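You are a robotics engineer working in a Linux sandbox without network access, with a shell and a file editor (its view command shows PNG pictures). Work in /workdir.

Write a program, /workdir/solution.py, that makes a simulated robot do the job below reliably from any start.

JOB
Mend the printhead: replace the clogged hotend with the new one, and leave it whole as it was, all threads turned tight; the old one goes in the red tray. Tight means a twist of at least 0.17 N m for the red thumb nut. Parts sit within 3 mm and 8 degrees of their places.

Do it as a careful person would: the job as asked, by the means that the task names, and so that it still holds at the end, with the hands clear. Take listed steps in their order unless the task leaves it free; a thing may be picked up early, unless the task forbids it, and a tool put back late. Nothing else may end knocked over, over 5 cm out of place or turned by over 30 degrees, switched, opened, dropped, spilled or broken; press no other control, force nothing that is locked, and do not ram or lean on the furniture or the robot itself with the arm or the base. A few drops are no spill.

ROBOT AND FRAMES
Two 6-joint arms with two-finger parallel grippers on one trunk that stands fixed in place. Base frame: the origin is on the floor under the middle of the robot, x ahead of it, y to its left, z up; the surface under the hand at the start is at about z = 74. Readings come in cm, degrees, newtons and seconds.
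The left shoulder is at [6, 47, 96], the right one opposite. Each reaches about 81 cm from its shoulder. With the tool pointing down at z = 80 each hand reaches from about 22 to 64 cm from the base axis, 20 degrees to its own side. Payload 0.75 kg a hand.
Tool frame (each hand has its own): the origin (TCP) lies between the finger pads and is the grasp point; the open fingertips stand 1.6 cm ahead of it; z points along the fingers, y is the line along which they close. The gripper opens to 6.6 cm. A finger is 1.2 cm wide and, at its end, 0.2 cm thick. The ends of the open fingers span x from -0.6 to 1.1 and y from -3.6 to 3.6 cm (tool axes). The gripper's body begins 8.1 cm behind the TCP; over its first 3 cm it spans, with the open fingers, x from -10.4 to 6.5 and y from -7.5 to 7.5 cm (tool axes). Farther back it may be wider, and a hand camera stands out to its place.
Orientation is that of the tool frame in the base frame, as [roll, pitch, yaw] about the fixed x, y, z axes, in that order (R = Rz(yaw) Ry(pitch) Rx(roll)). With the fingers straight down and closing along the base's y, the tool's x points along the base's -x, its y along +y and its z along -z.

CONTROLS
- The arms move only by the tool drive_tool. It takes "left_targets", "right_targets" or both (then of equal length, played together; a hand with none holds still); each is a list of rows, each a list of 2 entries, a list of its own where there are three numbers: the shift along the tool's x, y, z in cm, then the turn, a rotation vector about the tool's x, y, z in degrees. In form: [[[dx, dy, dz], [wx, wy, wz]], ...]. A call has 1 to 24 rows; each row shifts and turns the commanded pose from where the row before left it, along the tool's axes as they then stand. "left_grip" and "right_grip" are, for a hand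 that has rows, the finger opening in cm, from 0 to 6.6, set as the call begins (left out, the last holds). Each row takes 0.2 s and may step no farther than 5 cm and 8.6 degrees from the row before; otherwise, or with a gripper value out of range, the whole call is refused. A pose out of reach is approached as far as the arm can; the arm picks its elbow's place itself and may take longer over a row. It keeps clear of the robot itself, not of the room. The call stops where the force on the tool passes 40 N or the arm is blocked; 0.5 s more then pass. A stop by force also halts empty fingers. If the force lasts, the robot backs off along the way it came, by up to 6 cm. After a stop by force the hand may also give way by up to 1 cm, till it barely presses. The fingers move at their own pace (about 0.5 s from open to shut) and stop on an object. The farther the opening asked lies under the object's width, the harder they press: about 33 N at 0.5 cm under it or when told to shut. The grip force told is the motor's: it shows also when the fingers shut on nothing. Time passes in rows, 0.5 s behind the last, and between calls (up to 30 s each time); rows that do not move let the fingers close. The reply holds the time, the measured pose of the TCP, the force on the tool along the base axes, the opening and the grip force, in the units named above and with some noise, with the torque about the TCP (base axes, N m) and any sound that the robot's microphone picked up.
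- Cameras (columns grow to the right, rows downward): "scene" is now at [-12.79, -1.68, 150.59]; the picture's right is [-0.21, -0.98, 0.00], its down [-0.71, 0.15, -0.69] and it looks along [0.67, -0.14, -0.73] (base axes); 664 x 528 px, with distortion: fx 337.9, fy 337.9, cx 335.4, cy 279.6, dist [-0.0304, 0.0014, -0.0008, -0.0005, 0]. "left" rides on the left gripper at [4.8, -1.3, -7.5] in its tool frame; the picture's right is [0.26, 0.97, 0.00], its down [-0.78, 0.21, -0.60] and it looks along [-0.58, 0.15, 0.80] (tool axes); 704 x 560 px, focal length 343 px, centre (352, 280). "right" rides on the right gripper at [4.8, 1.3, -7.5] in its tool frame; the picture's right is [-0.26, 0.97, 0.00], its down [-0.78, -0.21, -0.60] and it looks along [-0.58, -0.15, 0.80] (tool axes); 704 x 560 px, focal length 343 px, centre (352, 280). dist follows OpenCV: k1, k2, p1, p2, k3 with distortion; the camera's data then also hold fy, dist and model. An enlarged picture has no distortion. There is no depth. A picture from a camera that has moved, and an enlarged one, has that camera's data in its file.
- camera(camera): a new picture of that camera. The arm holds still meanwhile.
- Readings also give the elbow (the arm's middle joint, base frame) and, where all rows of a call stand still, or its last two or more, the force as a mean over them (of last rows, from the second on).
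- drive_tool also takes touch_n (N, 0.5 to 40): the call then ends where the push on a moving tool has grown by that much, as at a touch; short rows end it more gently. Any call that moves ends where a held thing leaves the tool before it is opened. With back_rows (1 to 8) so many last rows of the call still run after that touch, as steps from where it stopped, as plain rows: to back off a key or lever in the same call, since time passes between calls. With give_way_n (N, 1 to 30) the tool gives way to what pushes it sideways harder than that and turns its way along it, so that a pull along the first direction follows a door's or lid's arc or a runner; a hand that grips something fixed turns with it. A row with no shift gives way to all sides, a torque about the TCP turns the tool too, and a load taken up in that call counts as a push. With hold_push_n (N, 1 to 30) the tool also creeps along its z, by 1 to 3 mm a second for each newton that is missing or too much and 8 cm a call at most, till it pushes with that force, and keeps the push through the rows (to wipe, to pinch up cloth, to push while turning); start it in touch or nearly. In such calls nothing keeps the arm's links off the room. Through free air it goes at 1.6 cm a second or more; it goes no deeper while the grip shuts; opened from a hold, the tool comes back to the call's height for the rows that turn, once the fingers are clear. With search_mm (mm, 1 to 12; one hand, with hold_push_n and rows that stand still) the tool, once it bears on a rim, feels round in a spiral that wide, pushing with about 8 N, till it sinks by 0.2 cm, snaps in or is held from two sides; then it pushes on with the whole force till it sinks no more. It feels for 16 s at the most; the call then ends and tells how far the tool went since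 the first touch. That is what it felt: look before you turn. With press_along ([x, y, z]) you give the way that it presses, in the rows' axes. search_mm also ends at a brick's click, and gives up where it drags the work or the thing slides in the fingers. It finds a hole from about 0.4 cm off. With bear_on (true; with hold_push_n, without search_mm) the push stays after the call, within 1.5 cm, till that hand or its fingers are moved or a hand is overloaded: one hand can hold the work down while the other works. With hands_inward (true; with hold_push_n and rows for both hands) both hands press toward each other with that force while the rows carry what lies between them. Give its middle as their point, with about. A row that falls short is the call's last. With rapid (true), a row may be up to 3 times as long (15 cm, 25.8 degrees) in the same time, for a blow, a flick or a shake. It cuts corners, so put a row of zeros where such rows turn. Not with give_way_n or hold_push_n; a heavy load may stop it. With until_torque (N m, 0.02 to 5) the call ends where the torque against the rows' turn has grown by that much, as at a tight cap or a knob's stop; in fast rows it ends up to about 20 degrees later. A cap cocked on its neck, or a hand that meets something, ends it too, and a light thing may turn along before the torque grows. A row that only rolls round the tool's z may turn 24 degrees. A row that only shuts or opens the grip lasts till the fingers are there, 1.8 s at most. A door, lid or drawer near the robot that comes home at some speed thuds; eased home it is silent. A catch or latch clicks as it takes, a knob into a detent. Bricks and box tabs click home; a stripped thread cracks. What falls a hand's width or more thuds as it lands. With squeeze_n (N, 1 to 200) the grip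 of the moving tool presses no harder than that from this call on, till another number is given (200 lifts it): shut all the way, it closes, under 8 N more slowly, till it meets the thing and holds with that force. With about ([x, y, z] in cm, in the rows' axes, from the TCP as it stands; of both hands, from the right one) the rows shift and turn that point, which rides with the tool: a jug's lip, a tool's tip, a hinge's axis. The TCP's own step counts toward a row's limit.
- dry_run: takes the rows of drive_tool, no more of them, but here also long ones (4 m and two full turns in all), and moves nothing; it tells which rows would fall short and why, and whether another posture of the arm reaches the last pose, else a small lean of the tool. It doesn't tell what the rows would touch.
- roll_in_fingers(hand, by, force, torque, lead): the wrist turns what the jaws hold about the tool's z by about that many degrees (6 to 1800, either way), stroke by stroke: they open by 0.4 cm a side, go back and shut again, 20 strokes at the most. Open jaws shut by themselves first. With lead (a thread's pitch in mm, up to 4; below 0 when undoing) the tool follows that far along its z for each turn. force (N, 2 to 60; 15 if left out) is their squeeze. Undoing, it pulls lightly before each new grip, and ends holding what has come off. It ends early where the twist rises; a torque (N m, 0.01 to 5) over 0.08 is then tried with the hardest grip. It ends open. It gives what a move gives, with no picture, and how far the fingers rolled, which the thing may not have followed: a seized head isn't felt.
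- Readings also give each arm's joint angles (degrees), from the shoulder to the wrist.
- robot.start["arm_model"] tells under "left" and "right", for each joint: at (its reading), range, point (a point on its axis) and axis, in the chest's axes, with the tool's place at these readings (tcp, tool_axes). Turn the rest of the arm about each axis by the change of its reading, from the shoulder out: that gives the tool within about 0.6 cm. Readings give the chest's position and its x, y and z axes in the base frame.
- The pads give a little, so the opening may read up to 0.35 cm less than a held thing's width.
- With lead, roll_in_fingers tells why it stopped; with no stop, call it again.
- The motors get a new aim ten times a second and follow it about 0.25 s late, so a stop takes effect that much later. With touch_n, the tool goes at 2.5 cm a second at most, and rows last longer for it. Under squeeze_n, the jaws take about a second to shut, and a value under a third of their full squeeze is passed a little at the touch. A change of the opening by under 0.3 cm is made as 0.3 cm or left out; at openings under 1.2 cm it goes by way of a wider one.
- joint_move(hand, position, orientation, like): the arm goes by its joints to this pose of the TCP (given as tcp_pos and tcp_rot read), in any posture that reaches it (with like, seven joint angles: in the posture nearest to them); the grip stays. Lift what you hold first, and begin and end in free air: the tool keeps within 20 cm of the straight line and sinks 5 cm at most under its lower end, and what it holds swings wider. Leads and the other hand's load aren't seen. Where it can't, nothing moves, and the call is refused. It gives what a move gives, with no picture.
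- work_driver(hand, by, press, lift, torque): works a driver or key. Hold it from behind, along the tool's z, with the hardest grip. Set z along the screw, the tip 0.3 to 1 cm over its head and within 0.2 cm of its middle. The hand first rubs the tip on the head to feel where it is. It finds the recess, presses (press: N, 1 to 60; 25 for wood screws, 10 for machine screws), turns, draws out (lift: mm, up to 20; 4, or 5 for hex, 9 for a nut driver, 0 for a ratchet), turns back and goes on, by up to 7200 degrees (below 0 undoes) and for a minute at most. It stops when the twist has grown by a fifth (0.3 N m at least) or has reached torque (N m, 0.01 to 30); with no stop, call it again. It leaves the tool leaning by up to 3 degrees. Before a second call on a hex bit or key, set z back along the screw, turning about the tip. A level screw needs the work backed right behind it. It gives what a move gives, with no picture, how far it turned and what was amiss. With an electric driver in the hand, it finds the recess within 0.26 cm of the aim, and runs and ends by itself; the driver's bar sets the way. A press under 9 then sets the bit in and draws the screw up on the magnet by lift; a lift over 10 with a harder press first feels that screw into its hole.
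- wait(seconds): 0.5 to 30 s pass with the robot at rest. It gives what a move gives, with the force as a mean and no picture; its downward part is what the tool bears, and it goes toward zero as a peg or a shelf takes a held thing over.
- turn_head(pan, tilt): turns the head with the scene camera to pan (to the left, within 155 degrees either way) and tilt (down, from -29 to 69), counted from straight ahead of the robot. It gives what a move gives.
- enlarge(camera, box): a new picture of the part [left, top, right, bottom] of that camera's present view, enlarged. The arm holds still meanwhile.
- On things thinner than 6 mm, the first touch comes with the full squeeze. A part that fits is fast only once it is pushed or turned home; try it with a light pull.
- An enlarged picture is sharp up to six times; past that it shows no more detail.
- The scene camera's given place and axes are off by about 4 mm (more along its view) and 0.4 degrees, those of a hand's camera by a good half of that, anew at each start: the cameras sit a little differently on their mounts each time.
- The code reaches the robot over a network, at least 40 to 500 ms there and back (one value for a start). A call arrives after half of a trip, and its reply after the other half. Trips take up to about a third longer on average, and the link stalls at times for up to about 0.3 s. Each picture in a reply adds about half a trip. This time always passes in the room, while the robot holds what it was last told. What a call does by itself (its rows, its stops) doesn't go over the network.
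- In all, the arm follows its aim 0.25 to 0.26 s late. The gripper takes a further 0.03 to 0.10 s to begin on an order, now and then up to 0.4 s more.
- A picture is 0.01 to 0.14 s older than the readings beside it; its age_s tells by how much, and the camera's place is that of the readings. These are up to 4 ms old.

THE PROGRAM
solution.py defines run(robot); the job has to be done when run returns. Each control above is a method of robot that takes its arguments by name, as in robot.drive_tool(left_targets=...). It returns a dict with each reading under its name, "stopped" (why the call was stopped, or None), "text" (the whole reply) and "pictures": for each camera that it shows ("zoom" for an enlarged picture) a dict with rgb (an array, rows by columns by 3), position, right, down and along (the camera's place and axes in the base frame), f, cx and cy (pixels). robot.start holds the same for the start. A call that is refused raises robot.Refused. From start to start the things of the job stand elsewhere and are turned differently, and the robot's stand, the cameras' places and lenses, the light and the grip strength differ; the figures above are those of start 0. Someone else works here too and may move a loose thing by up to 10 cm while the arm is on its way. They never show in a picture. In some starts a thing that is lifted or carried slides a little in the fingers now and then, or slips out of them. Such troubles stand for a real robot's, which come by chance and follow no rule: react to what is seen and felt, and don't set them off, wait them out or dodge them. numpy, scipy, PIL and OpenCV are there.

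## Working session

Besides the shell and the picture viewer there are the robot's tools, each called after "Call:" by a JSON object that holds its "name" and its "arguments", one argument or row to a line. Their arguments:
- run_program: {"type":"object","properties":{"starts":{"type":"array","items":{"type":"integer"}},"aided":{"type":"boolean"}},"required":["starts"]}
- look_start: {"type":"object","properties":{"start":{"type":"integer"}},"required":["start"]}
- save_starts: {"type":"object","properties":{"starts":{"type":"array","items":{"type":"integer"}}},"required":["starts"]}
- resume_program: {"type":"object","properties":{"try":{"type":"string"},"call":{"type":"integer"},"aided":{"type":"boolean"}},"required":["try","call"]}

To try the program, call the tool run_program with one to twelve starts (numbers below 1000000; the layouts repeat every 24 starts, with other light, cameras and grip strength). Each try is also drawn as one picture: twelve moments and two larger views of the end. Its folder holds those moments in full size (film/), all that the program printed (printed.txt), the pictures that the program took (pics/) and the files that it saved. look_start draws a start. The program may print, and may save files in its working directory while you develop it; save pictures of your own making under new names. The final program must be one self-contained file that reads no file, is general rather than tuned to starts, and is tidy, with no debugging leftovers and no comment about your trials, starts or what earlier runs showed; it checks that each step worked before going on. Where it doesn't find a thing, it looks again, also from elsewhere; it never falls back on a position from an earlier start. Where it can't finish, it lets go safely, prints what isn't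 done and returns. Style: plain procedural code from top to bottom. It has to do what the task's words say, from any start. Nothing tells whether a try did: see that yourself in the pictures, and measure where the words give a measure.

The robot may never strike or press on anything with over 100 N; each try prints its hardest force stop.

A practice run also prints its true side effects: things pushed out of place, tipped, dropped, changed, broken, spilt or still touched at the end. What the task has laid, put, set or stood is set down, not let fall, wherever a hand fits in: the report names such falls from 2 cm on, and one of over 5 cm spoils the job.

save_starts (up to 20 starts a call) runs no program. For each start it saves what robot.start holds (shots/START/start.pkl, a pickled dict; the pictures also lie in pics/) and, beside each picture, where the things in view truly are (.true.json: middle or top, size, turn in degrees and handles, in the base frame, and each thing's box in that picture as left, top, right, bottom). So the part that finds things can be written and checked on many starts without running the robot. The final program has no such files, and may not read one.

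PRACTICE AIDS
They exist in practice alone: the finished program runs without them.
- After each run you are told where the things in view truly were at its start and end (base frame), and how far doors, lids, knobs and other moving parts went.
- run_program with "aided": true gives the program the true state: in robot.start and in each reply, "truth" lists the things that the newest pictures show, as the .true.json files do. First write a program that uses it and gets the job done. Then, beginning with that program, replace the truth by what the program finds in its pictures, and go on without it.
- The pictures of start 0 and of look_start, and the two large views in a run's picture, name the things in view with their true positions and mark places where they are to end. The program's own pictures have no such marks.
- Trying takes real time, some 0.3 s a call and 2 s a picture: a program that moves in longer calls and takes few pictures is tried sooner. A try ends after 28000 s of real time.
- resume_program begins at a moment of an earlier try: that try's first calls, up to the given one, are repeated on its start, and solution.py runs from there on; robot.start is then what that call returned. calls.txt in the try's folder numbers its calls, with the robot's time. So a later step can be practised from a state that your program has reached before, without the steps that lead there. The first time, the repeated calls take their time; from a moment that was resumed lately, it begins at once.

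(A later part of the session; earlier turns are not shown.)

View /workdir/view/a.png

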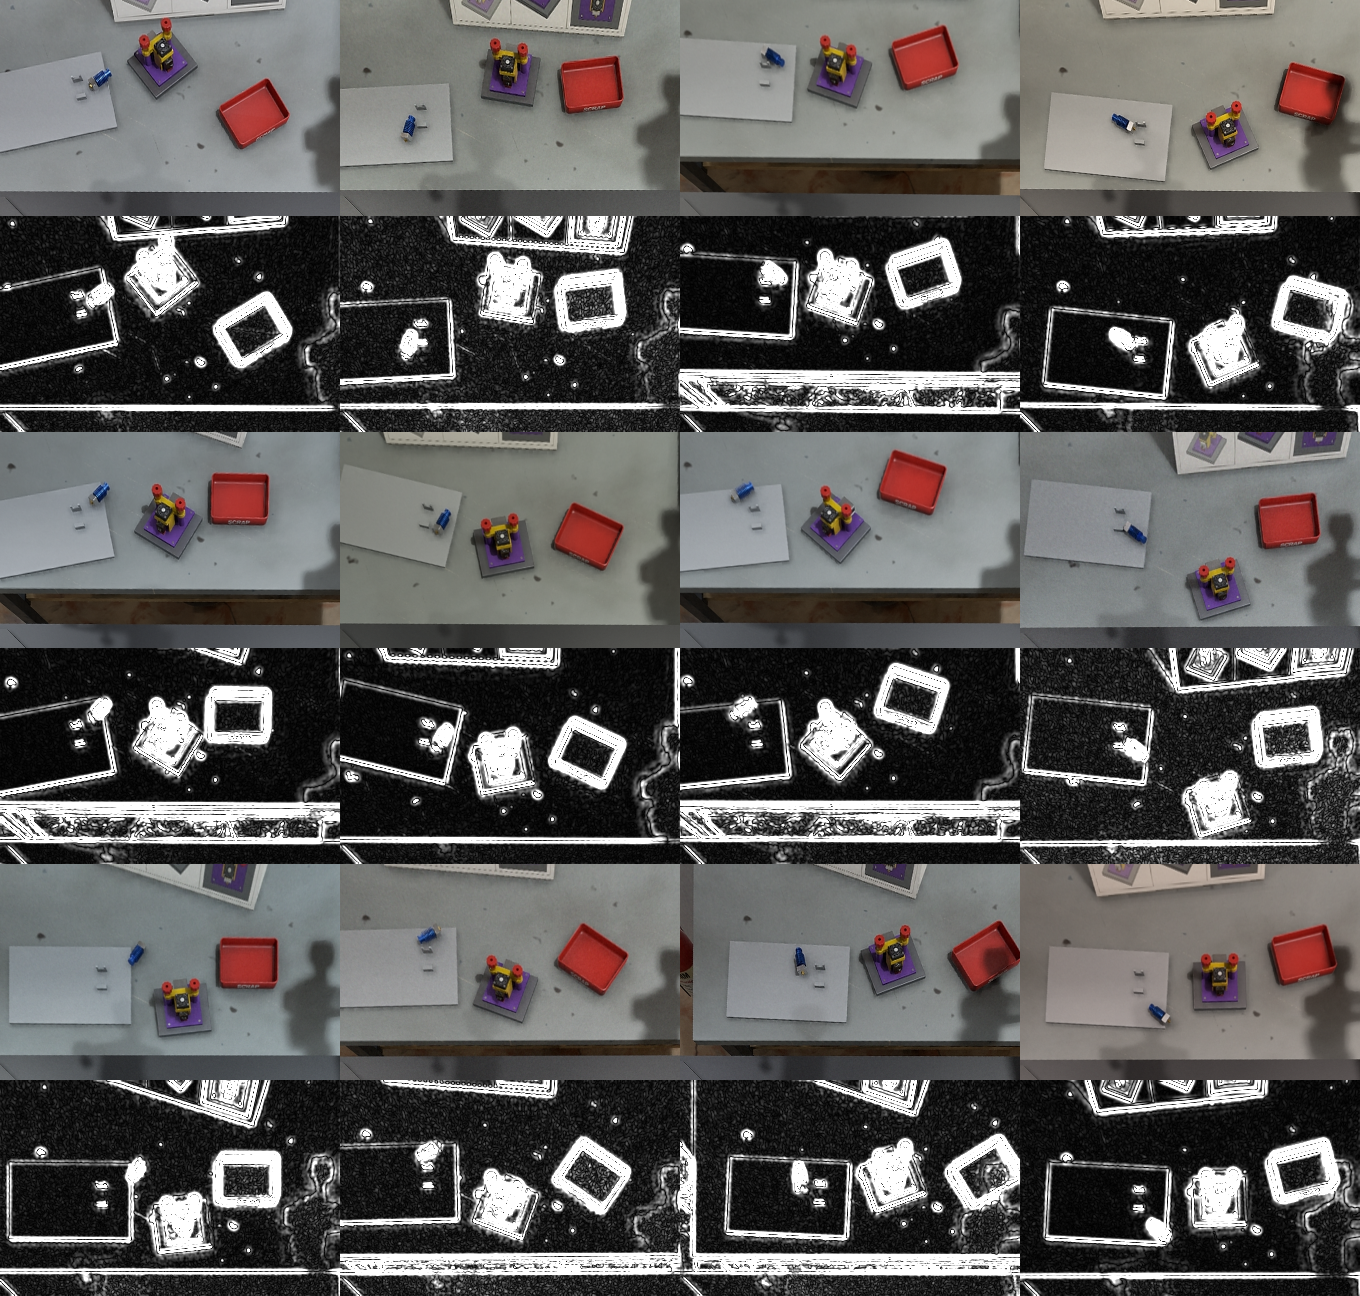

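```bash
cd /workdir && ls . src exp tools runs && cat src/a_geom.py src/b_models.py
```

```text
.:
__pycache__
exp
pics
runs
shots
solution.py
src
start0
tools
view

exp:
common.py
e10.py
e3.py
e4.py
e5.py
e6.py
e7.py
e8.py
e9.py

runs:
003_start6
004_start1
005_start1
006_start1
007_start1
008_start1
008_start2
009_start1
010_start1
011_start1
012_start1
013_start0
013_start11
013_start12
013_start13
013_start15
013_start2
013_start20
013_start22
013_start23
013_start5
013_start8
013_start9

src:
a_geom.py
b_models.py
c_vision.py
d_arm.py
e_move.py
z_debug.py

tools:
ba0.py
ba1.py
build.sh
fing.py
kin.py
lib0.py
list.py
mont.py
reach.py
show.py
t1.py
t2.py
t3.py
t4.py
t5.py
t6.py
t7.py
top.py
top2.py
vis.py
"""Swap the clogged hotend of a printhead for the new one.

Lengths are in cm, angles in degrees; poses are 4 x 4 matrices.  The arms' readings are too rough for
this job, so every part is measured in the hand camera by fitting a small solid model to its edges.
"""
import cv2
import numpy as np
from scipy.spatial import ConvexHull
from scipy.spatial.transform import Rotation

TABLE_Z = 74.0


class GiveUp(Exception):
    """A step could not be done."""


# ---------------------------------------------------------------- poses

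def shift(x=0.0, y=0.0, z=0.0):
    T = np.eye(4)
    T[:3, 3] = x, y, z
    return T


def turn(x=0.0, y=0.0, z=0.0):
    T = np.eye(4)
    T[:3, :3] = Rotation.from_rotvec([x, y, z], degrees=True).as_matrix()
    return T


def inv(T):
    return np.linalg.inv(T)


def apply(T, points):
    return np.asarray(points, float) @ T[:3, :3].T + T[:3, 3]


def rotvec(T):
    return Rotation.from_matrix(T[:3, :3]).as_rotvec(degrees=True)


def heading(v):
    return np.degrees(np.arctan2(v[1], v[0]))


def wrap(angle, period=360.0):
    return (angle + period / 2) % period - period / 2


def norm(v):
    return float(np.linalg.norm(v))


def angle_between(a, b):
    return float(np.degrees(np.arccos(np.clip(np.dot(a, b) / norm(a) / norm(b), -1, 1))))


def turn_onto(a, b):
    """The smallest turn that takes direction a to direction b."""
    axis = np.cross(a, b)
    return turn(*(axis / max(norm(axis), 1e-12) * angle_between(a, b)))


def moved_to(T, position):
    T = T.copy()
    T[:3, 3] = position
    return T


# ---------------------------------------------------------------- solid models

def solid(points, paint):
    """A convex solid: its planes, and its edges with the two planes that meet in each."""
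    points = np.asarray(points, float)
    hull = ConvexHull(points)
    eq = hull.equations
    edges = [np.r_[points[np.delete(corners, k)].ravel(), eq[i], eq[j]]
             for i, (corners, others) in enumerate(zip(hull.simplices, hull.neighbors))
             for k, j in enumerate(others) if j > i and eq[i, :3] @ eq[j, :3] < 0.9999]
    middle = (points.min(0) + points.max(0)) / 2
    return {"paint": paint, "planes": np.unique(eq.round(5), axis=0), "edges": np.array(edges), "points": points,
            "middle": middle, "radius": np.linalg.norm(points - middle, axis=1).max()}


def box(xs, ys, zs, paint):
    return solid([(x, y, z) for x in xs for y in ys for z in zs], paint)


def post(x, y, zs, radius, paint, sides=24):
    """A cylinder along z."""
    a = np.arange(sides) * 2 * np.pi / sides
    r = radius * 2 / (1 + np.cos(np.pi / sides))
    return solid([(x + r * np.cos(t), y + r * np.sin(t), z) for t in a for z in zs], paint)


def roller(ys, radius, paint, sides=24):
    """A cylinder round the y axis."""
    return solid(post(0, 0, ys, radius, paint, sides)["points"][:, [0, 2, 1]], paint)


def head_model(m):
    parts = [box((-m['px'], m['px']), (m['pF'], m['pB']), (m['p0'], m['pz']), "purple"),
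             box((-1.6, 1.6), (2.2, 5.6), (m['pz'], 4.4), "unsure"), box((-3.1, 3.1), (0.9, 1.9), (m['pz'], 4.3), "unsure")]
    for side in (-1, 1):
        parts += [post(side * m['dx'], y, (m['dz'] - 0.02, m['dz']), m['dr'], "dot", 16) for y in (m['dF'], m['dB'])]
        parts += [post(side * 3.1, m['ny'], (m['pz'], m['cz0']), m['pr'], "purple")]
    return parts

def cover_model(m):
    ny, hy = m['ny'], m['hy']
    parts = [box((-3.1, 3.1), (ny - m['bw'], ny + m['bw']), (m['cz0'], m['cz1']), "yellow"),
             box((-m['cx'], m['cx']), (m['cF'], m['cB']), (m['tz0'], m['tz1']), "yellow"),
             box((-m['fw'], m['fw']), (hy - m['fw'], hy + m['fw']), (m['tz1'], m['fz']), "plain"),
             post(0, hy, (m['hz'] - 0.02, m['hz']), m['hr'], "dot")]
    for side in (-1, 1):
        parts += [post(side * 3.1, ny, (m['cz0'], m['ez1']), m['er'], "yellow"),
                  box((side * m['wx0'], side * m['wx1']), (m['wF'], m['wB']), (m['wz'], m['tz0']), "yellow")]
        parts += [post(side * m['f'], hy + k * m['f'], (m['sz'] - 0.02, m['sz']), m['sr'], "dot", 12) for k in (-1, 1)]
    return parts

def nut_model(m, x=0, y=0, z=0):
    return [post(x, y, (z + m['kz0'], z + m['kz1']), m['kr'], "red"), post(x, y, (z, z + m['kz0']), m['nr'], "yellow"),
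            post(x, y, (z + m['kz1'] - 0.01, z + m['kz1'] + 0.003), m['holer'], "hole", 16)]

def whole_model(m):
    return head_model(m) + cover_model(m) + nut_model(m, 3.1, m['ny'], m['nz']) + nut_model(m, -3.1, m['ny'], m['nz']) + [box((-1.0, 1.0), (-4.3, -2), (1.6, 4.4), "unsure")]

M0 = dict(p0=1.246, px=4.384, pF=-4.430, pB=5.527, pz=1.749, dx=3.698, dF=-3.748, dB=4.848, dz=1.911, dr=0.256, ny=1.351, pr=0.778, hy=-1.151, bw=0.807, cz0=4.670, cz1=5.368, ez1=5.372, er=0.997, cx=1.732, cF=-2.736, cB=0.550, tz0=4.625, tz1=5.528, fw=1.485, fz=6.327, hz=6.444, hr=0.429, wx0=1.129, wx1=1.741, wF=-2.024, wB=0.415, wz=1.851, f=1.200, sz=6.503, sr=0.198, nz=5.400, kz0=1.316, kz1=2.300, kr=1.135, nr=0.700, holer=0.328)


def finger_model(gap):
    """Both fingers in the tool's frame; only their ends are exact."""
    end = [(x, y, 1.72) for x in (0.87, -0.14) for y in (0.04, 0.14)] + [(x, y, -2) for x in (1.48, -1.44) for y in (0.39, 2.3)]
    root = [(x, y, z) for x, z in ((1.6, -1.9), (-1.55, -1.9), (2.9, -3.9), (3.2, -6.5), (-3, -6.5)) for y in (0.3, 3.2)]
    return [solid([(x, side * (gap / 2 + y), z) for x, y, z in points], paint)
            for side in (-1, 1) for points, paint in ((end, "finger"), (root, "unsure"))]



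def hotend_model(m):
    return [roller((m['f0'], m['f1']), m['fr'], "blue"), roller((m['f1'], m['g0']), m['cr'], "blue"), roller((m['g0'], m['g1']), m['gr'], "blue"),
            roller((m['g1'], m['top']), m['cr'], "blue"), box((-m['bx'], m['bx']), (m['b0'], m['b1']), (-m['bz'], m['bz']), "plain"),
            roller((m['b0'] - 0.6, m['b0']), 0.42, "unsure", 8), roller((m['b1'], m['f0']), 0.5, "unsure", 8)]

H0 = dict(f0=-1.0, f1=1.55, fr=1.1, g0=2.0, g1=2.65, gr=0.6, cr=0.8, top=3.05, bx=1.0, bz=0.8, b0=-2.45, b1=-1.3)
```

```bash
cd /workdir && cat src/c_vision.py src/d_arm.py
```

```text
# ---------------------------------------------------------------- pictures

HUES = {"red": (2, 16), "yellow": (45, 17), "blue": (218, 22), "purple": (272, 24)}
PAINTS = list(HUES) + ["plain", "dot", "hole", "finger", "unsure"]
NOTHING = len(PAINTS)


def camera_pose(pic):
    T = np.eye(4)
    T[:3, :3] = Rotation.from_matrix(np.array([pic["right"], pic["down"], pic["along"]]).T).as_matrix()
    T[:3, 3] = pic["position"]
    return T


def project(pic, points):
    """Pixels of points that are given in the camera's frame."""
    return points[..., :2] / np.maximum(points[..., 2:], 0.1) * pic["f"] + [pic["cx"], pic["cy"]]


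def rays(pic, pixels):
    flat = (np.asarray(pixels, float) - [pic["cx"], pic["cy"]]) / pic["f"]
    return np.concatenate([flat, np.ones_like(flat[..., :1])], axis=-1)


def prepare(pic):
    """Add to a picture its smoothed colours and, for each paint, how much every pixel looks like it."""
    if "dist" in pic:
        K = np.array([[pic["f"], 0, pic["cx"]], [0, pic["f"], pic["cy"]], [0, 0, 1]])
        pic = dict(pic, rgb=cv2.undistort(pic["rgb"], K, np.array(pic["dist"], float)))
    rgb = cv2.GaussianBlur(pic["rgb"].astype(np.float32) / 255, (0, 0), 0.8)
    hue = cv2.cvtColor(rgb, cv2.COLOR_RGB2HSV)[..., 0]
    top = rgb.max(2)
    saturation = (top - rgb.min(2)) / (top + 0.06)
    maps = []
    for name, (middle, width) in HUES.items():
        least = 0.12 if name == "purple" else 0.22
        maps.append(np.clip((saturation - least) / 0.14, 0, 1) * np.clip(3 - 2 * np.abs(wrap(hue - middle)) / width, 0, 1))
    return dict(pic, smooth=np.sqrt(rgb), paint=np.dstack(maps).astype(np.float32), pose=camera_pose(pic))


def sample(image, pixels):
    pixels = pixels.astype(np.float32)
    return cv2.remap(image, pixels[..., 0], pixels[..., 1], cv2.INTER_LINEAR, borderMode=cv2.BORDER_REPLICATE)


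def in_picture(pic, pixels, margin=0):
    rows, columns = pic["rgb"].shape[:2]
    return (pixels >= margin).all(-1) & (pixels[..., 0] < columns - margin) & (pixels[..., 1] < rows - margin)


def cast(scene, directions):
    """Depth, paint and owner of what rays from the camera meet first; scene lists (model, pose in the camera)."""
    depth = np.full(len(directions), np.inf)
    paint = np.full(len(directions), NOTHING)
    owner = np.full(len(directions), -1)
    for number, (model, T) in enumerate(scene):
        eye, ways = inv(T)[:3, 3], directions @ T[:3, :3]
        units = ways / np.linalg.norm(ways, axis=1, keepdims=True)
        for part in model:
            to_middle = part["middle"] - eye
            near = np.flatnonzero(to_middle @ to_middle - (units @ to_middle) ** 2 < part["radius"] ** 2)
            if not len(near):
                continue
            slope = ways[near] @ part["planes"][:, :3].T + 1e-12
            t = -(part["planes"][:, :3] @ eye + part["planes"][:, 3]) / slope
            enter, leave = np.where(slope < 0, t, 0).max(1), np.where(slope > 0, t, np.inf).min(1)
            hit = (enter < leave) & (enter < depth[near])
            depth[near[hit]], paint[near[hit]], owner[near[hit]] = enter[hit], PAINTS.index(part["paint"]), number
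    return depth, paint, owner


def outline(pic, model, T, others=(), spacing=5.0, creases=False):
    """Visible edge points of a model: the points, their outward normals in the picture and the paints on both sides."""
    eye = np.r_[inv(T)[:3, 3], 1]
    points, ways, middles = [], [], []
    for part in model:
        e = part["edges"]
        front = np.c_[e[:, 6:10] @ eye > 0, e[:, 10:14] @ eye > 0]
        e = e[front.any(1) if creases and len(e) == 12 else front[:, 0] != front[:, 1]]
        ends = [project(pic, apply(T, e[:, k:k + 3])) for k in (0, 3)]
        run = np.r_[0, np.cumsum(np.minimum(np.linalg.norm(ends[1] - ends[0], axis=1), 1500) + 1e-6)]
        at = np.arange(spacing / 2, run[-1], spacing)
        k = np.searchsorted(run, at) - 1
        way = e[k, 3:6] - e[k, :3]
        points.append(e[k, :3] + way * ((at - run[k]) / (run[k + 1] - run[k]))[:, None])
        ways.append(way / np.linalg.norm(way, axis=1, keepdims=True))
        middles.append(np.tile(part["points"].mean(0), (len(k), 1)))
    points, ways, middles = map(np.concatenate, (points, ways, middles))
    seen = apply(T, points)
    pixels = project(pic, seen)
    keep = in_picture(pic, pixels, 4) & (seen[:, 2] > 1)
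    points, ways, middles, seen, pixels = points[keep], ways[keep], middles[keep], seen[keep], pixels[keep]
    normals = (project(pic, apply(T, points + 0.01 * ways)) - pixels)[:, ::-1] * [1, -1]
    normals /= np.linalg.norm(normals, axis=1, keepdims=True) + 1e-12
    normals *= np.sign(((pixels - project(pic, apply(T, middles))) * normals).sum(1, keepdims=True))
    scene = [(model, T)] + list(others)
    depth, paint, owner = (v.reshape(4, -1) for v in cast(
        scene, rays(pic, np.concatenate([pixels + normals * step for step in (-0.2, 0.2, -2, 2)]))))
    keep = (depth[:2].min(0) > seen[:, 2] - 0.03 - 3 * seen[:, 2] / pic["f"]) & (owner[0] == 0) & (paint[0] == paint[2])
    keep &= (paint[1] == paint[3]) & (paint[:2] != PAINTS.index("unsure")).all(0)
    keep &= (paint[1] != PAINTS.index("finger")) | (owner[1] == 0)
    keep &= (paint[0] != paint[1]) | (creases & (paint[0] == PAINTS.index("plain")))
    return points[keep], normals[keep], paint[0, keep], paint[1, keep]


def find_edges(pic, pixels, normals, inner, outer, reach):
    """For each edge point, how far along its normal the picture has that edge, and how clear it is."""
    steps = np.arange(-reach - 3, reach + 4)
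    line = pixels[:, None] + normals[:, None] * steps[:, None]
    colour, paint = sample(pic["smooth"], line), sample(pic["paint"], line)
    paint = np.concatenate([paint, np.zeros(paint.shape[:2] + (NOTHING + 1 - len(HUES),))], axis=2)
    index = np.arange(len(pixels))
    which = paint[index, :, inner] - paint[index, :, outer]
    change = np.linalg.norm(colour[:, 2:] - colour[:, :-2], axis=2)
    step = (which[:, :-6] + which[:, 1:-5] - which[:, 5:-1] - which[:, 6:]) / 2
    brighter = (colour[:, 5:-1] - colour[:, 1:-5]).mean(2)
    dark = np.isin(inner, [PAINTS.index("hole"), PAINTS.index("finger")])[:, None]
    coloured = ((inner < len(HUES)) | (outer < len(HUES)))[:, None]
    light = (inner == PAINTS.index("dot"))[:, None]
    fits = np.where(dark, brighter / 0.08, np.where(coloured, step / 0.7, np.where(light, -brighter, abs(brighter)) / 0.08))
    middle = change[:, 2:-2]
    peak = (middle >= change[:, 1:-3]) & (middle >= change[:, 3:-1]) & in_picture(pic, line[:, 3:-3], 2)
    clear = np.clip(fits, 0, 1) * middle / (middle + 0.04) * peak
    best = np.argmax(clear * (1 - 0.5 * (steps[3:-3] / (reach + 1)) ** 2), axis=1)
    before, at, after = (change[index, best + k] for k in (1, 2, 3))
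    fraction = np.clip((before - after) / (2 * np.minimum(before - 2 * at + after, -1e-6)), -0.5, 0.5)
    return best - reach + fraction, clear[index, best]


def nudge(T, step):
    return T @ shift(*step[:3]) @ turn(*step[3:])


def gap_between(A, B):
    """The step that nudges pose A onto pose B."""
    D = inv(A) @ B
    return np.r_[D[:3, 3], rotvec(D)]


def fit(pic, model, T, spread, others=(), reach=0.5, prior=None, creases=False):
    """Move a model (pose T in the camera's frame) onto its edges in a picture.

    spread tells how far each of its six coordinates may lie from the prior pose, reach how far to search (cm).
    Returns the pose, the share of the expected edge points that were found, and what they tell of each coordinate.
    """
    prior = T if prior is None else prior
    scale = pic["f"] / max(T[2, 3], 4)
    window = float(np.clip(reach * scale, 4, 70))
    for _ in range(14):
        points, normals, inner, outer = outline(pic, model, T, others, 4 + window / 8, creases)
        if len(points) < 12:
            return T, 0.0, np.zeros((6, 6))
        pixels = project(pic, apply(T, points))
        offset, clear = find_edges(pic, pixels, normals, inner, outer, int(window))
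        found = pixels + normals * offset[:, None]
        slopes = np.stack([((project(pic, apply(nudge(T, step), points)) - pixels) * normals).sum(1) * 1000
                           for step in np.eye(6) / 1000], axis=1)
        stiffness = np.diag(1 / np.square(spread))
        width = max(window / 3, 1.0)
        for _ in range(4):
            miss = ((found - project(pic, apply(T, points))) * normals).sum(1)
            weight = clear * (clear > 0.12) / (1 + (miss / width) ** 2) ** 2 / (2 * width) ** 2
            T = nudge(T, np.linalg.solve(slopes.T @ (slopes * weight[:, None]) + stiffness,
                                         slopes.T @ (weight * miss) - stiffness @ gap_between(prior, T)))
        miss = ((found - project(pic, apply(T, points))) * normals).sum(1)
        good = (clear > 0.12) & (abs(miss) < max(1.5, 0.035 * scale))
        moved = np.abs(project(pic, apply(T, points)) - pixels).max()
        if window <= 4 and moved < 0.4:
            break
        window = max(4.0, min(window, max(window * 0.55, moved)))
    return T, float(good.mean()), slopes[good].T @ slopes[good] / 4


# ---------------------------------------------------------------- the arms' geometry

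SIDE = {"left": 1, "right": -1}
SHOULDER = {hand: np.array([6.0, 47.0 * side, 96.0]) for hand, side in SIDE.items()}
ELBOW_OFFSET, UPPER_ARM, FOREARM, HAND = 5.955, 30.0, 30.0, 19.97
MOUNT = {"left": shift(4.83, -1.255, -7.5) @ turn(-31.17, -23.98, 72.45),
         "right": shift(4.83, 1.255, -7.5) @ turn(-25.70, -33.36, 100.81)}


def forward(hand, q):
    s = -SIDE[hand]
    return (shift(*SHOULDER[hand]) @ turn(z=s * q[0]) @ turn(y=q[1]) @ shift(ELBOW_OFFSET, 0, UPPER_ARM) @ turn(y=q[2])
            @ shift(z=FOREARM) @ turn(z=s * q[3]) @ turn(y=q[4]) @ turn(z=s * q[5]) @ shift(z=HAND))


def joints_for(hand, T):
    """The six joint angles for a tool pose, with the arm stretched where the pose is out of reach."""
    s = -SIDE[hand]
    wrist = apply(T, [0, 0, -HAND]) - SHOULDER[hand]
    upper, skew = np.hypot(ELBOW_OFFSET, UPPER_ARM), np.degrees(np.arctan2(ELBOW_OFFSET, UPPER_ARM))
    bend = np.arccos(np.clip((wrist @ wrist - upper ** 2 - FOREARM ** 2) / (2 * upper * FOREARM), -1, 1))
    shoulder = np.degrees(np.arctan2(norm(wrist[:2]), wrist[2])
                          - np.arctan2(FOREARM * np.sin(bend), upper + FOREARM * np.cos(bend))) - skew
    elbow = np.degrees(bend) + skew
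    rest = inv(turn(z=heading(wrist)) @ turn(y=shoulder + elbow)) @ T
    roll, pitch, spin = Rotation.from_matrix(rest[:3, :3]).as_euler("ZYZ", degrees=True)
    return np.array([s * heading(wrist), shoulder, elbow, s * roll, pitch, s * spin])
```

```bash
cd /workdir && cat src/e_move.py src/z_debug.py tools/build.sh exp/common.py
```

```text
# ---------------------------------------------------------------- moving

ZERO_ROW = [[0, 0, 0], [0, 0, 0]]
STRAIGHT_DOWN = turn(y=180)
world = {}


def tool_reading(reply, hand):
    T = shift(*reply[hand + "_tcp_pos"])
    by_joints = forward(hand, np.delete(reply[hand + "_joint angles"], 2))
    told = Rotation.from_euler("xyz", reply[hand + "_tcp_rot"], degrees=True).as_matrix()
    T[:3, :3] = Rotation.from_matrix([told, by_joints[:3, :3]]).mean().as_matrix()
    return T


def take_readings(reply):
    for hand in SIDE:
        world[hand].update(read=joints_for(hand, tool_reading(reply, hand)), gap=reply[hand + "_finger_gap"])
    return reply


def begin(robot):
    world.clear()
    world.update(robot=robot, guess=np.zeros(15), doubt=np.diag(np.square([1.5, 1.5, 1.5, 3, 3, 3] * 2 + [1.5, 1.5, 6])))
    for hand in SIDE:
        world[hand] = {"mount": MOUNT[hand], "lens": robot.start["pictures"][hand], "bias": np.zeros(6),
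                       "aim": joints_for(hand, tool_reading(robot.start, hand))}
    take_readings(robot.start)


def offsets(hand, guess=None):
    guess = world["guess"] if guess is None else guess
    return guess[:6] if hand == "left" else guess[6:12]


def tool(hand):
    """Where the tool truly is."""
    return forward(hand, world[hand]["read"] + offsets(hand))


def send(hand, aims, still=0, **options):
    """Drive the motors' aim through a list of joint angles."""
    arm = world[hand]
    poses = [forward(hand, q) for q in [arm["aim"]] + list(aims)]
    rows = [gap_between(A, B).reshape(2, 3).tolist() for A, B in zip(poses, poses[1:])] + [ZERO_ROW] * still
    if "grip" in options:
        options[hand + "_grip"] = float(options.pop("grip"))
    for first in range(0, len(rows), 24):
        reply = take_readings(world["robot"].drive_tool(**{hand + "_targets": rows[first:first + 24]}, **options))
        if reply["stopped"]:
            print("stopped:", reply["stopped"])
            arm["aim"] = arm["read"] - arm["bias"]
            return reply
    if len(aims):
        arm["aim"] = np.array(aims[-1])
    return reply


def line(hand, target, speed):
    """Joint angles (as they read) along the straight way to a pose."""
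    start = tool(hand)
    q0, q1 = world[hand]["read"] + offsets(hand), joints_for(hand, target)
    n = int(np.ceil(max(norm(target[:3, 3] - start[:3, 3]) / speed, np.abs(q1 - q0).max() / 7.0, 1e-3)))
    while True:
        poses = [start] + [moved_to(forward(hand, q0 + (q1 - q0) * t), start[:3, 3] * (1 - t) + target[:3, 3] * t)
                           for t in np.arange(1, n + 1) / n]
        if max(norm(gap_between(A, B)[3:]) for A, B in zip(poses, poses[1:])) < 7.5:
            return [joints_for(hand, T) - offsets(hand) for T in poses[1:]]
        n += 1


PLAY = np.array([0.06, 0.75, 0.2, 0.1, 0.15, 0.2])
LEAST_STEP = np.array([0.03, 0.08, 0.08, 0.08, 0.08, 0.2])


def move(hand, target, speed=3.0, learn=True, **options):
    """Go straight to a pose, leading each joint by the play that its friction gives it."""
    arm = world[hand]
    before, far = arm["read"].copy(), norm(gap_between(tool(hand), target)[:3]) > 1
    path = line(hand, target, speed)
    aims, aim, last, way = [], arm["aim"], before, np.zeros(6)
    for q in path:
        go = np.abs(q - last) > LEAST_STEP
        way = np.where(go, np.sign(q - last), way)
        lead = way * PLAY - arm["bias"]
        if not aims and len(path) > 1:
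            aims.append(np.where(go, before + lead, aim))
        aim, last = np.where(way != 0, q + lead, aim), np.where(go, q, last)
        aims.append(aim)
    reply = send(hand, aims, **options)
    if learn and not reply["stopped"]:
        arm["bias"] = arm["bias"] + np.where(way != 0, arm["read"] - path[-1], 0) * (0.9 if far else 0.6)
    return reply


def off_by(hand, target):
    """How far the tool is from a pose: a miss along the fingers and a turn count for less than one across them."""
    step = gap_between(tool(hand), target)
    return max(norm(step[:2]), abs(step[2]) * 0.4, norm(step[3:]) * 0.07)


def settle(hand, target, within=0.06, tries=8, **options):
    """Move until the tool rests at a pose; tells how far off it is left."""
    for n in range(tries):
        if n and off_by(hand, target) < within * (1 + n / tries):
            break
        move(hand, target, **options)
    debug_settle(hand, target, n)
    return off_by(hand, target)


def grip(hand, opening, **options):
    return send(hand, [], still=1, grip=opening, **options)


# ---------------------------------------------------------------- looking

def head_pose(guess=None):
    x, y, yaw = (world["guess"] if guess is None else guess)[12:]
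    return shift(x, y, TABLE_Z) @ turn(z=yaw)


def eye(hand):
    return tool(hand) @ world[hand]["mount"]


def look(hand, points=None):
    """A picture by a hand's camera, enlarged round some points if they are given."""
    if points is None:
        pic = world["robot"].camera(camera=hand)["pictures"][hand]
    else:
        whole = world[hand]["lens"]
        size = np.array(whole["rgb"].shape[1::-1], float)
        pixels = np.clip(project(whole, apply(inv(eye(hand)), points)), 0, size)
        half = size / 2 * np.clip((np.ptp(pixels, axis=0) / size).max(), 1 / 5, 1)
        middle = np.clip((pixels.min(0) + pixels.max(0)) / 2, half, size - half)
        corners = [int(round(v)) for v in np.r_[middle - half, middle + half]]
        pic = world["robot"].enlarge(camera=hand, box=corners)["pictures"]["zoom"]
    pic = prepare(pic)
    world[hand]["read"] = joints_for(hand, pic["pose"] @ inv(MOUNT[hand]))
    debug_picture(hand, pic)
    return pic


def around(T, xs, ys, zs):
    return apply(T, [(x, y, z) for x in xs for y in ys for z in zs])


def fingers_seen(hand):
    return finger_model(world[hand]["gap"]), inv(world[hand]["mount"])


def calibrate_mount(hand):
    """Find where the camera truly sits from the fingertips in its picture."""
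    pic = look(hand, around(tool(hand), (-1.5, 2), (-4.5, 4.5), (-1, 2.5)))
    T, share, _ = fit(pic, finger_model(world[hand]["gap"]), inv(MOUNT[hand]), [0.25] * 6, reach=0.7)
    print("mount", hand, gap_between(inv(MOUNT[hand]), T).round(2), round(share, 2))
    if share > 0.7:
        world[hand]["mount"] = inv(T)
    return share > 0.7


def head_in_camera(hand, guess):
    return inv(forward(hand, world[hand]["read"] + offsets(hand, guess)) @ world[hand]["mount"]) @ head_pose(guess)


def learn_from_head(hand, T, information):
    """Kalman update of the joints' offsets and the printhead's place from its pose T in a hand's camera."""
    guess = world["guess"]
    doubt = world["doubt"] + np.diag(np.square([0.03, 0.05, 0.05, 0.08, 0.08, 0.08] * 2 + [0.03, 0.03, 0.1]))
    noise = np.linalg.inv(information + np.eye(6) * 1e-3) + np.diag(np.square([0.005] * 3 + [0.04] * 3))
    new = guess
    for _ in range(3):
        expected = head_in_camera(hand, new)
        slopes = np.stack([gap_between(expected, head_in_camera(hand, new + step)) * 100 for step in np.eye(15) / 100], axis=1)
        gain = doubt @ slopes.T @ np.linalg.inv(slopes @ doubt @ slopes.T + noise)
        new = guess + gain @ (gap_between(expected, T) + slopes @ (new - guess))
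    world.update(guess=new, doubt=(np.eye(15) - gain @ slopes) @ doubt)



import pickle, base64, zlib, time
np.set_printoptions(precision=2, suppress=True, linewidth=200)
COUNT = [0]
def plain_world():
    w = {k: v for k, v in world.items() if k != "robot"}
    for h in SIDE:
        w[h] = dict(w[h], lens={k: (np.broadcast_to(np.uint8(0), v.shape).shape if k == "rgb" else v) for k, v in w[h]["lens"].items() if k in ("rgb", "f", "cx", "cy")})
    return w
def debug_picture(hand, pic):
    COUNT[0] += 1
    keep = {k: v for k, v in pic.items() if k not in ("smooth", "paint", "pose", "dist")}
    pickle.dump({"pic": keep, "hand": hand, "world": plain_world(), "truth": world["robot"].last.get("truth")}, open("p%03d.pkl" % COUNT[0], "wb"))
    print("[p%03d]" % COUNT[0], end=" ")
def debug_settle(hand, target, n):
    print("  settle", n, gap_between(target, tool(hand)))
def thing(r, name):
    return [t for t in r.get('truth', []) if t['name'] == name and 'centre' in t]
def show(tag, r, h):
    print(tag, 't', r['time_s'], 'pos', tool(h)[:3, 3], 'F', r[h+'_contact_force'], 'T', r[h+'_torque'], 'gap', r[h+'_finger_gap'], r[h+'_grip_force'], r['stopped'] or '')
def extra(r):
    return ' | '.join(l for l in r['text'].split('\n') if not l.startswith(('left_', 'right_', 'chest', 'head pan', 'time_s')))
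class Counted:
    def __init__(self, robot, n=0):
        self.robot, self.n, self.start, self.Refused, self.last = robot, n, robot.start, robot.Refused, robot.start
    def __getattr__(self, name):
        def call(**k):
            self.n += 1
            r = getattr(self.robot, name)(**k)
            self.last = dict(self.last, **r)
            return r
        return call
def checkpoint(name):
    pickle.dump((world["robot"].n, COUNT[0], plain_world()), open("ck_%s.pkl" % name, "wb"))
    print("== checkpoint", name, "call", world["robot"].n, "t", world["robot"].last.get("time_s"))
def restore(robot):
    n, COUNT[0], w = pickle.loads(zlib.decompress(base64.b64decode(SAVED)))
    world.clear(); world.update(w, robot=Counted(robot, n))
    for h in SIDE:
        world[h]["lens"]["rgb"] = np.zeros(world[h]["lens"]["rgb"], np.uint8)
#!/bin/bash
# build.sh EXPFILE [RUN CHECKPOINT]
cd /workdir; cat src/[a-y]_*.py src/z_debug.py exp/common.py $1 > solution.py
if [ -n "$2" ]; then python3 -c "
import base64,zlib,pickle,glob
f=glob.glob('runs/$2*/ck_$3.pkl')[0]; b=open(f,'rb').read(); print(f,'call',pickle.loads(b)[0])
open('solution.py','a').write('\nSAVED=%r\n'%base64.b64encode(zlib.compress(b)))"; fi
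python3 -m py_compile solution.py

WHOLE = whole_model(M0)
BARE = head_model(M0)
COVER = cover_model(M0)
NUT = nut_model(M0)
def see_head(h, model=WHOLE, reach=0.4, others=()):
    pic = look(h, around(head_pose(), (-5.5, 5.5), (-5.5, 6.5), (1, 8)))
    T0 = head_in_camera(h, world["guess"])
    T, share, info = fit(pic, model, T0, [2, 2, 2, 6, 6, 6], [fingers_seen(h)] + [(m, T0 @ P) for m, P in others], reach=reach)
    if share > 0.4: learn_from_head(h, T, info)
    print('head', round(share, 2), 'innov', gap_between(T0, T), 'at', world['guess'][12:])
    return pic, T
def view_pose(h, P, yaw, pitch, dist):
    R = turn(z=yaw) @ STRAIGHT_DOWN @ turn(y=pitch)
    return moved_to(R, np.array(P) - R[:3, :3] @ apply(MOUNT[h], [0, 0, dist]))
def spin_to(h, angle, rise=0.0, **options):
    arm = world[h]; a = arm['aim']; n = int(np.ceil(abs(angle - a[5]) / 23.5))
    if rise == 0:
        return send(h, [a + np.eye(6)[5] * (angle - a[5]) * k / n for k in range(1, n + 1)], **options)
def with_spin(h, T, angle):
    q = joints_for(h, T); q[5] = angle
    return forward(h, q)
```

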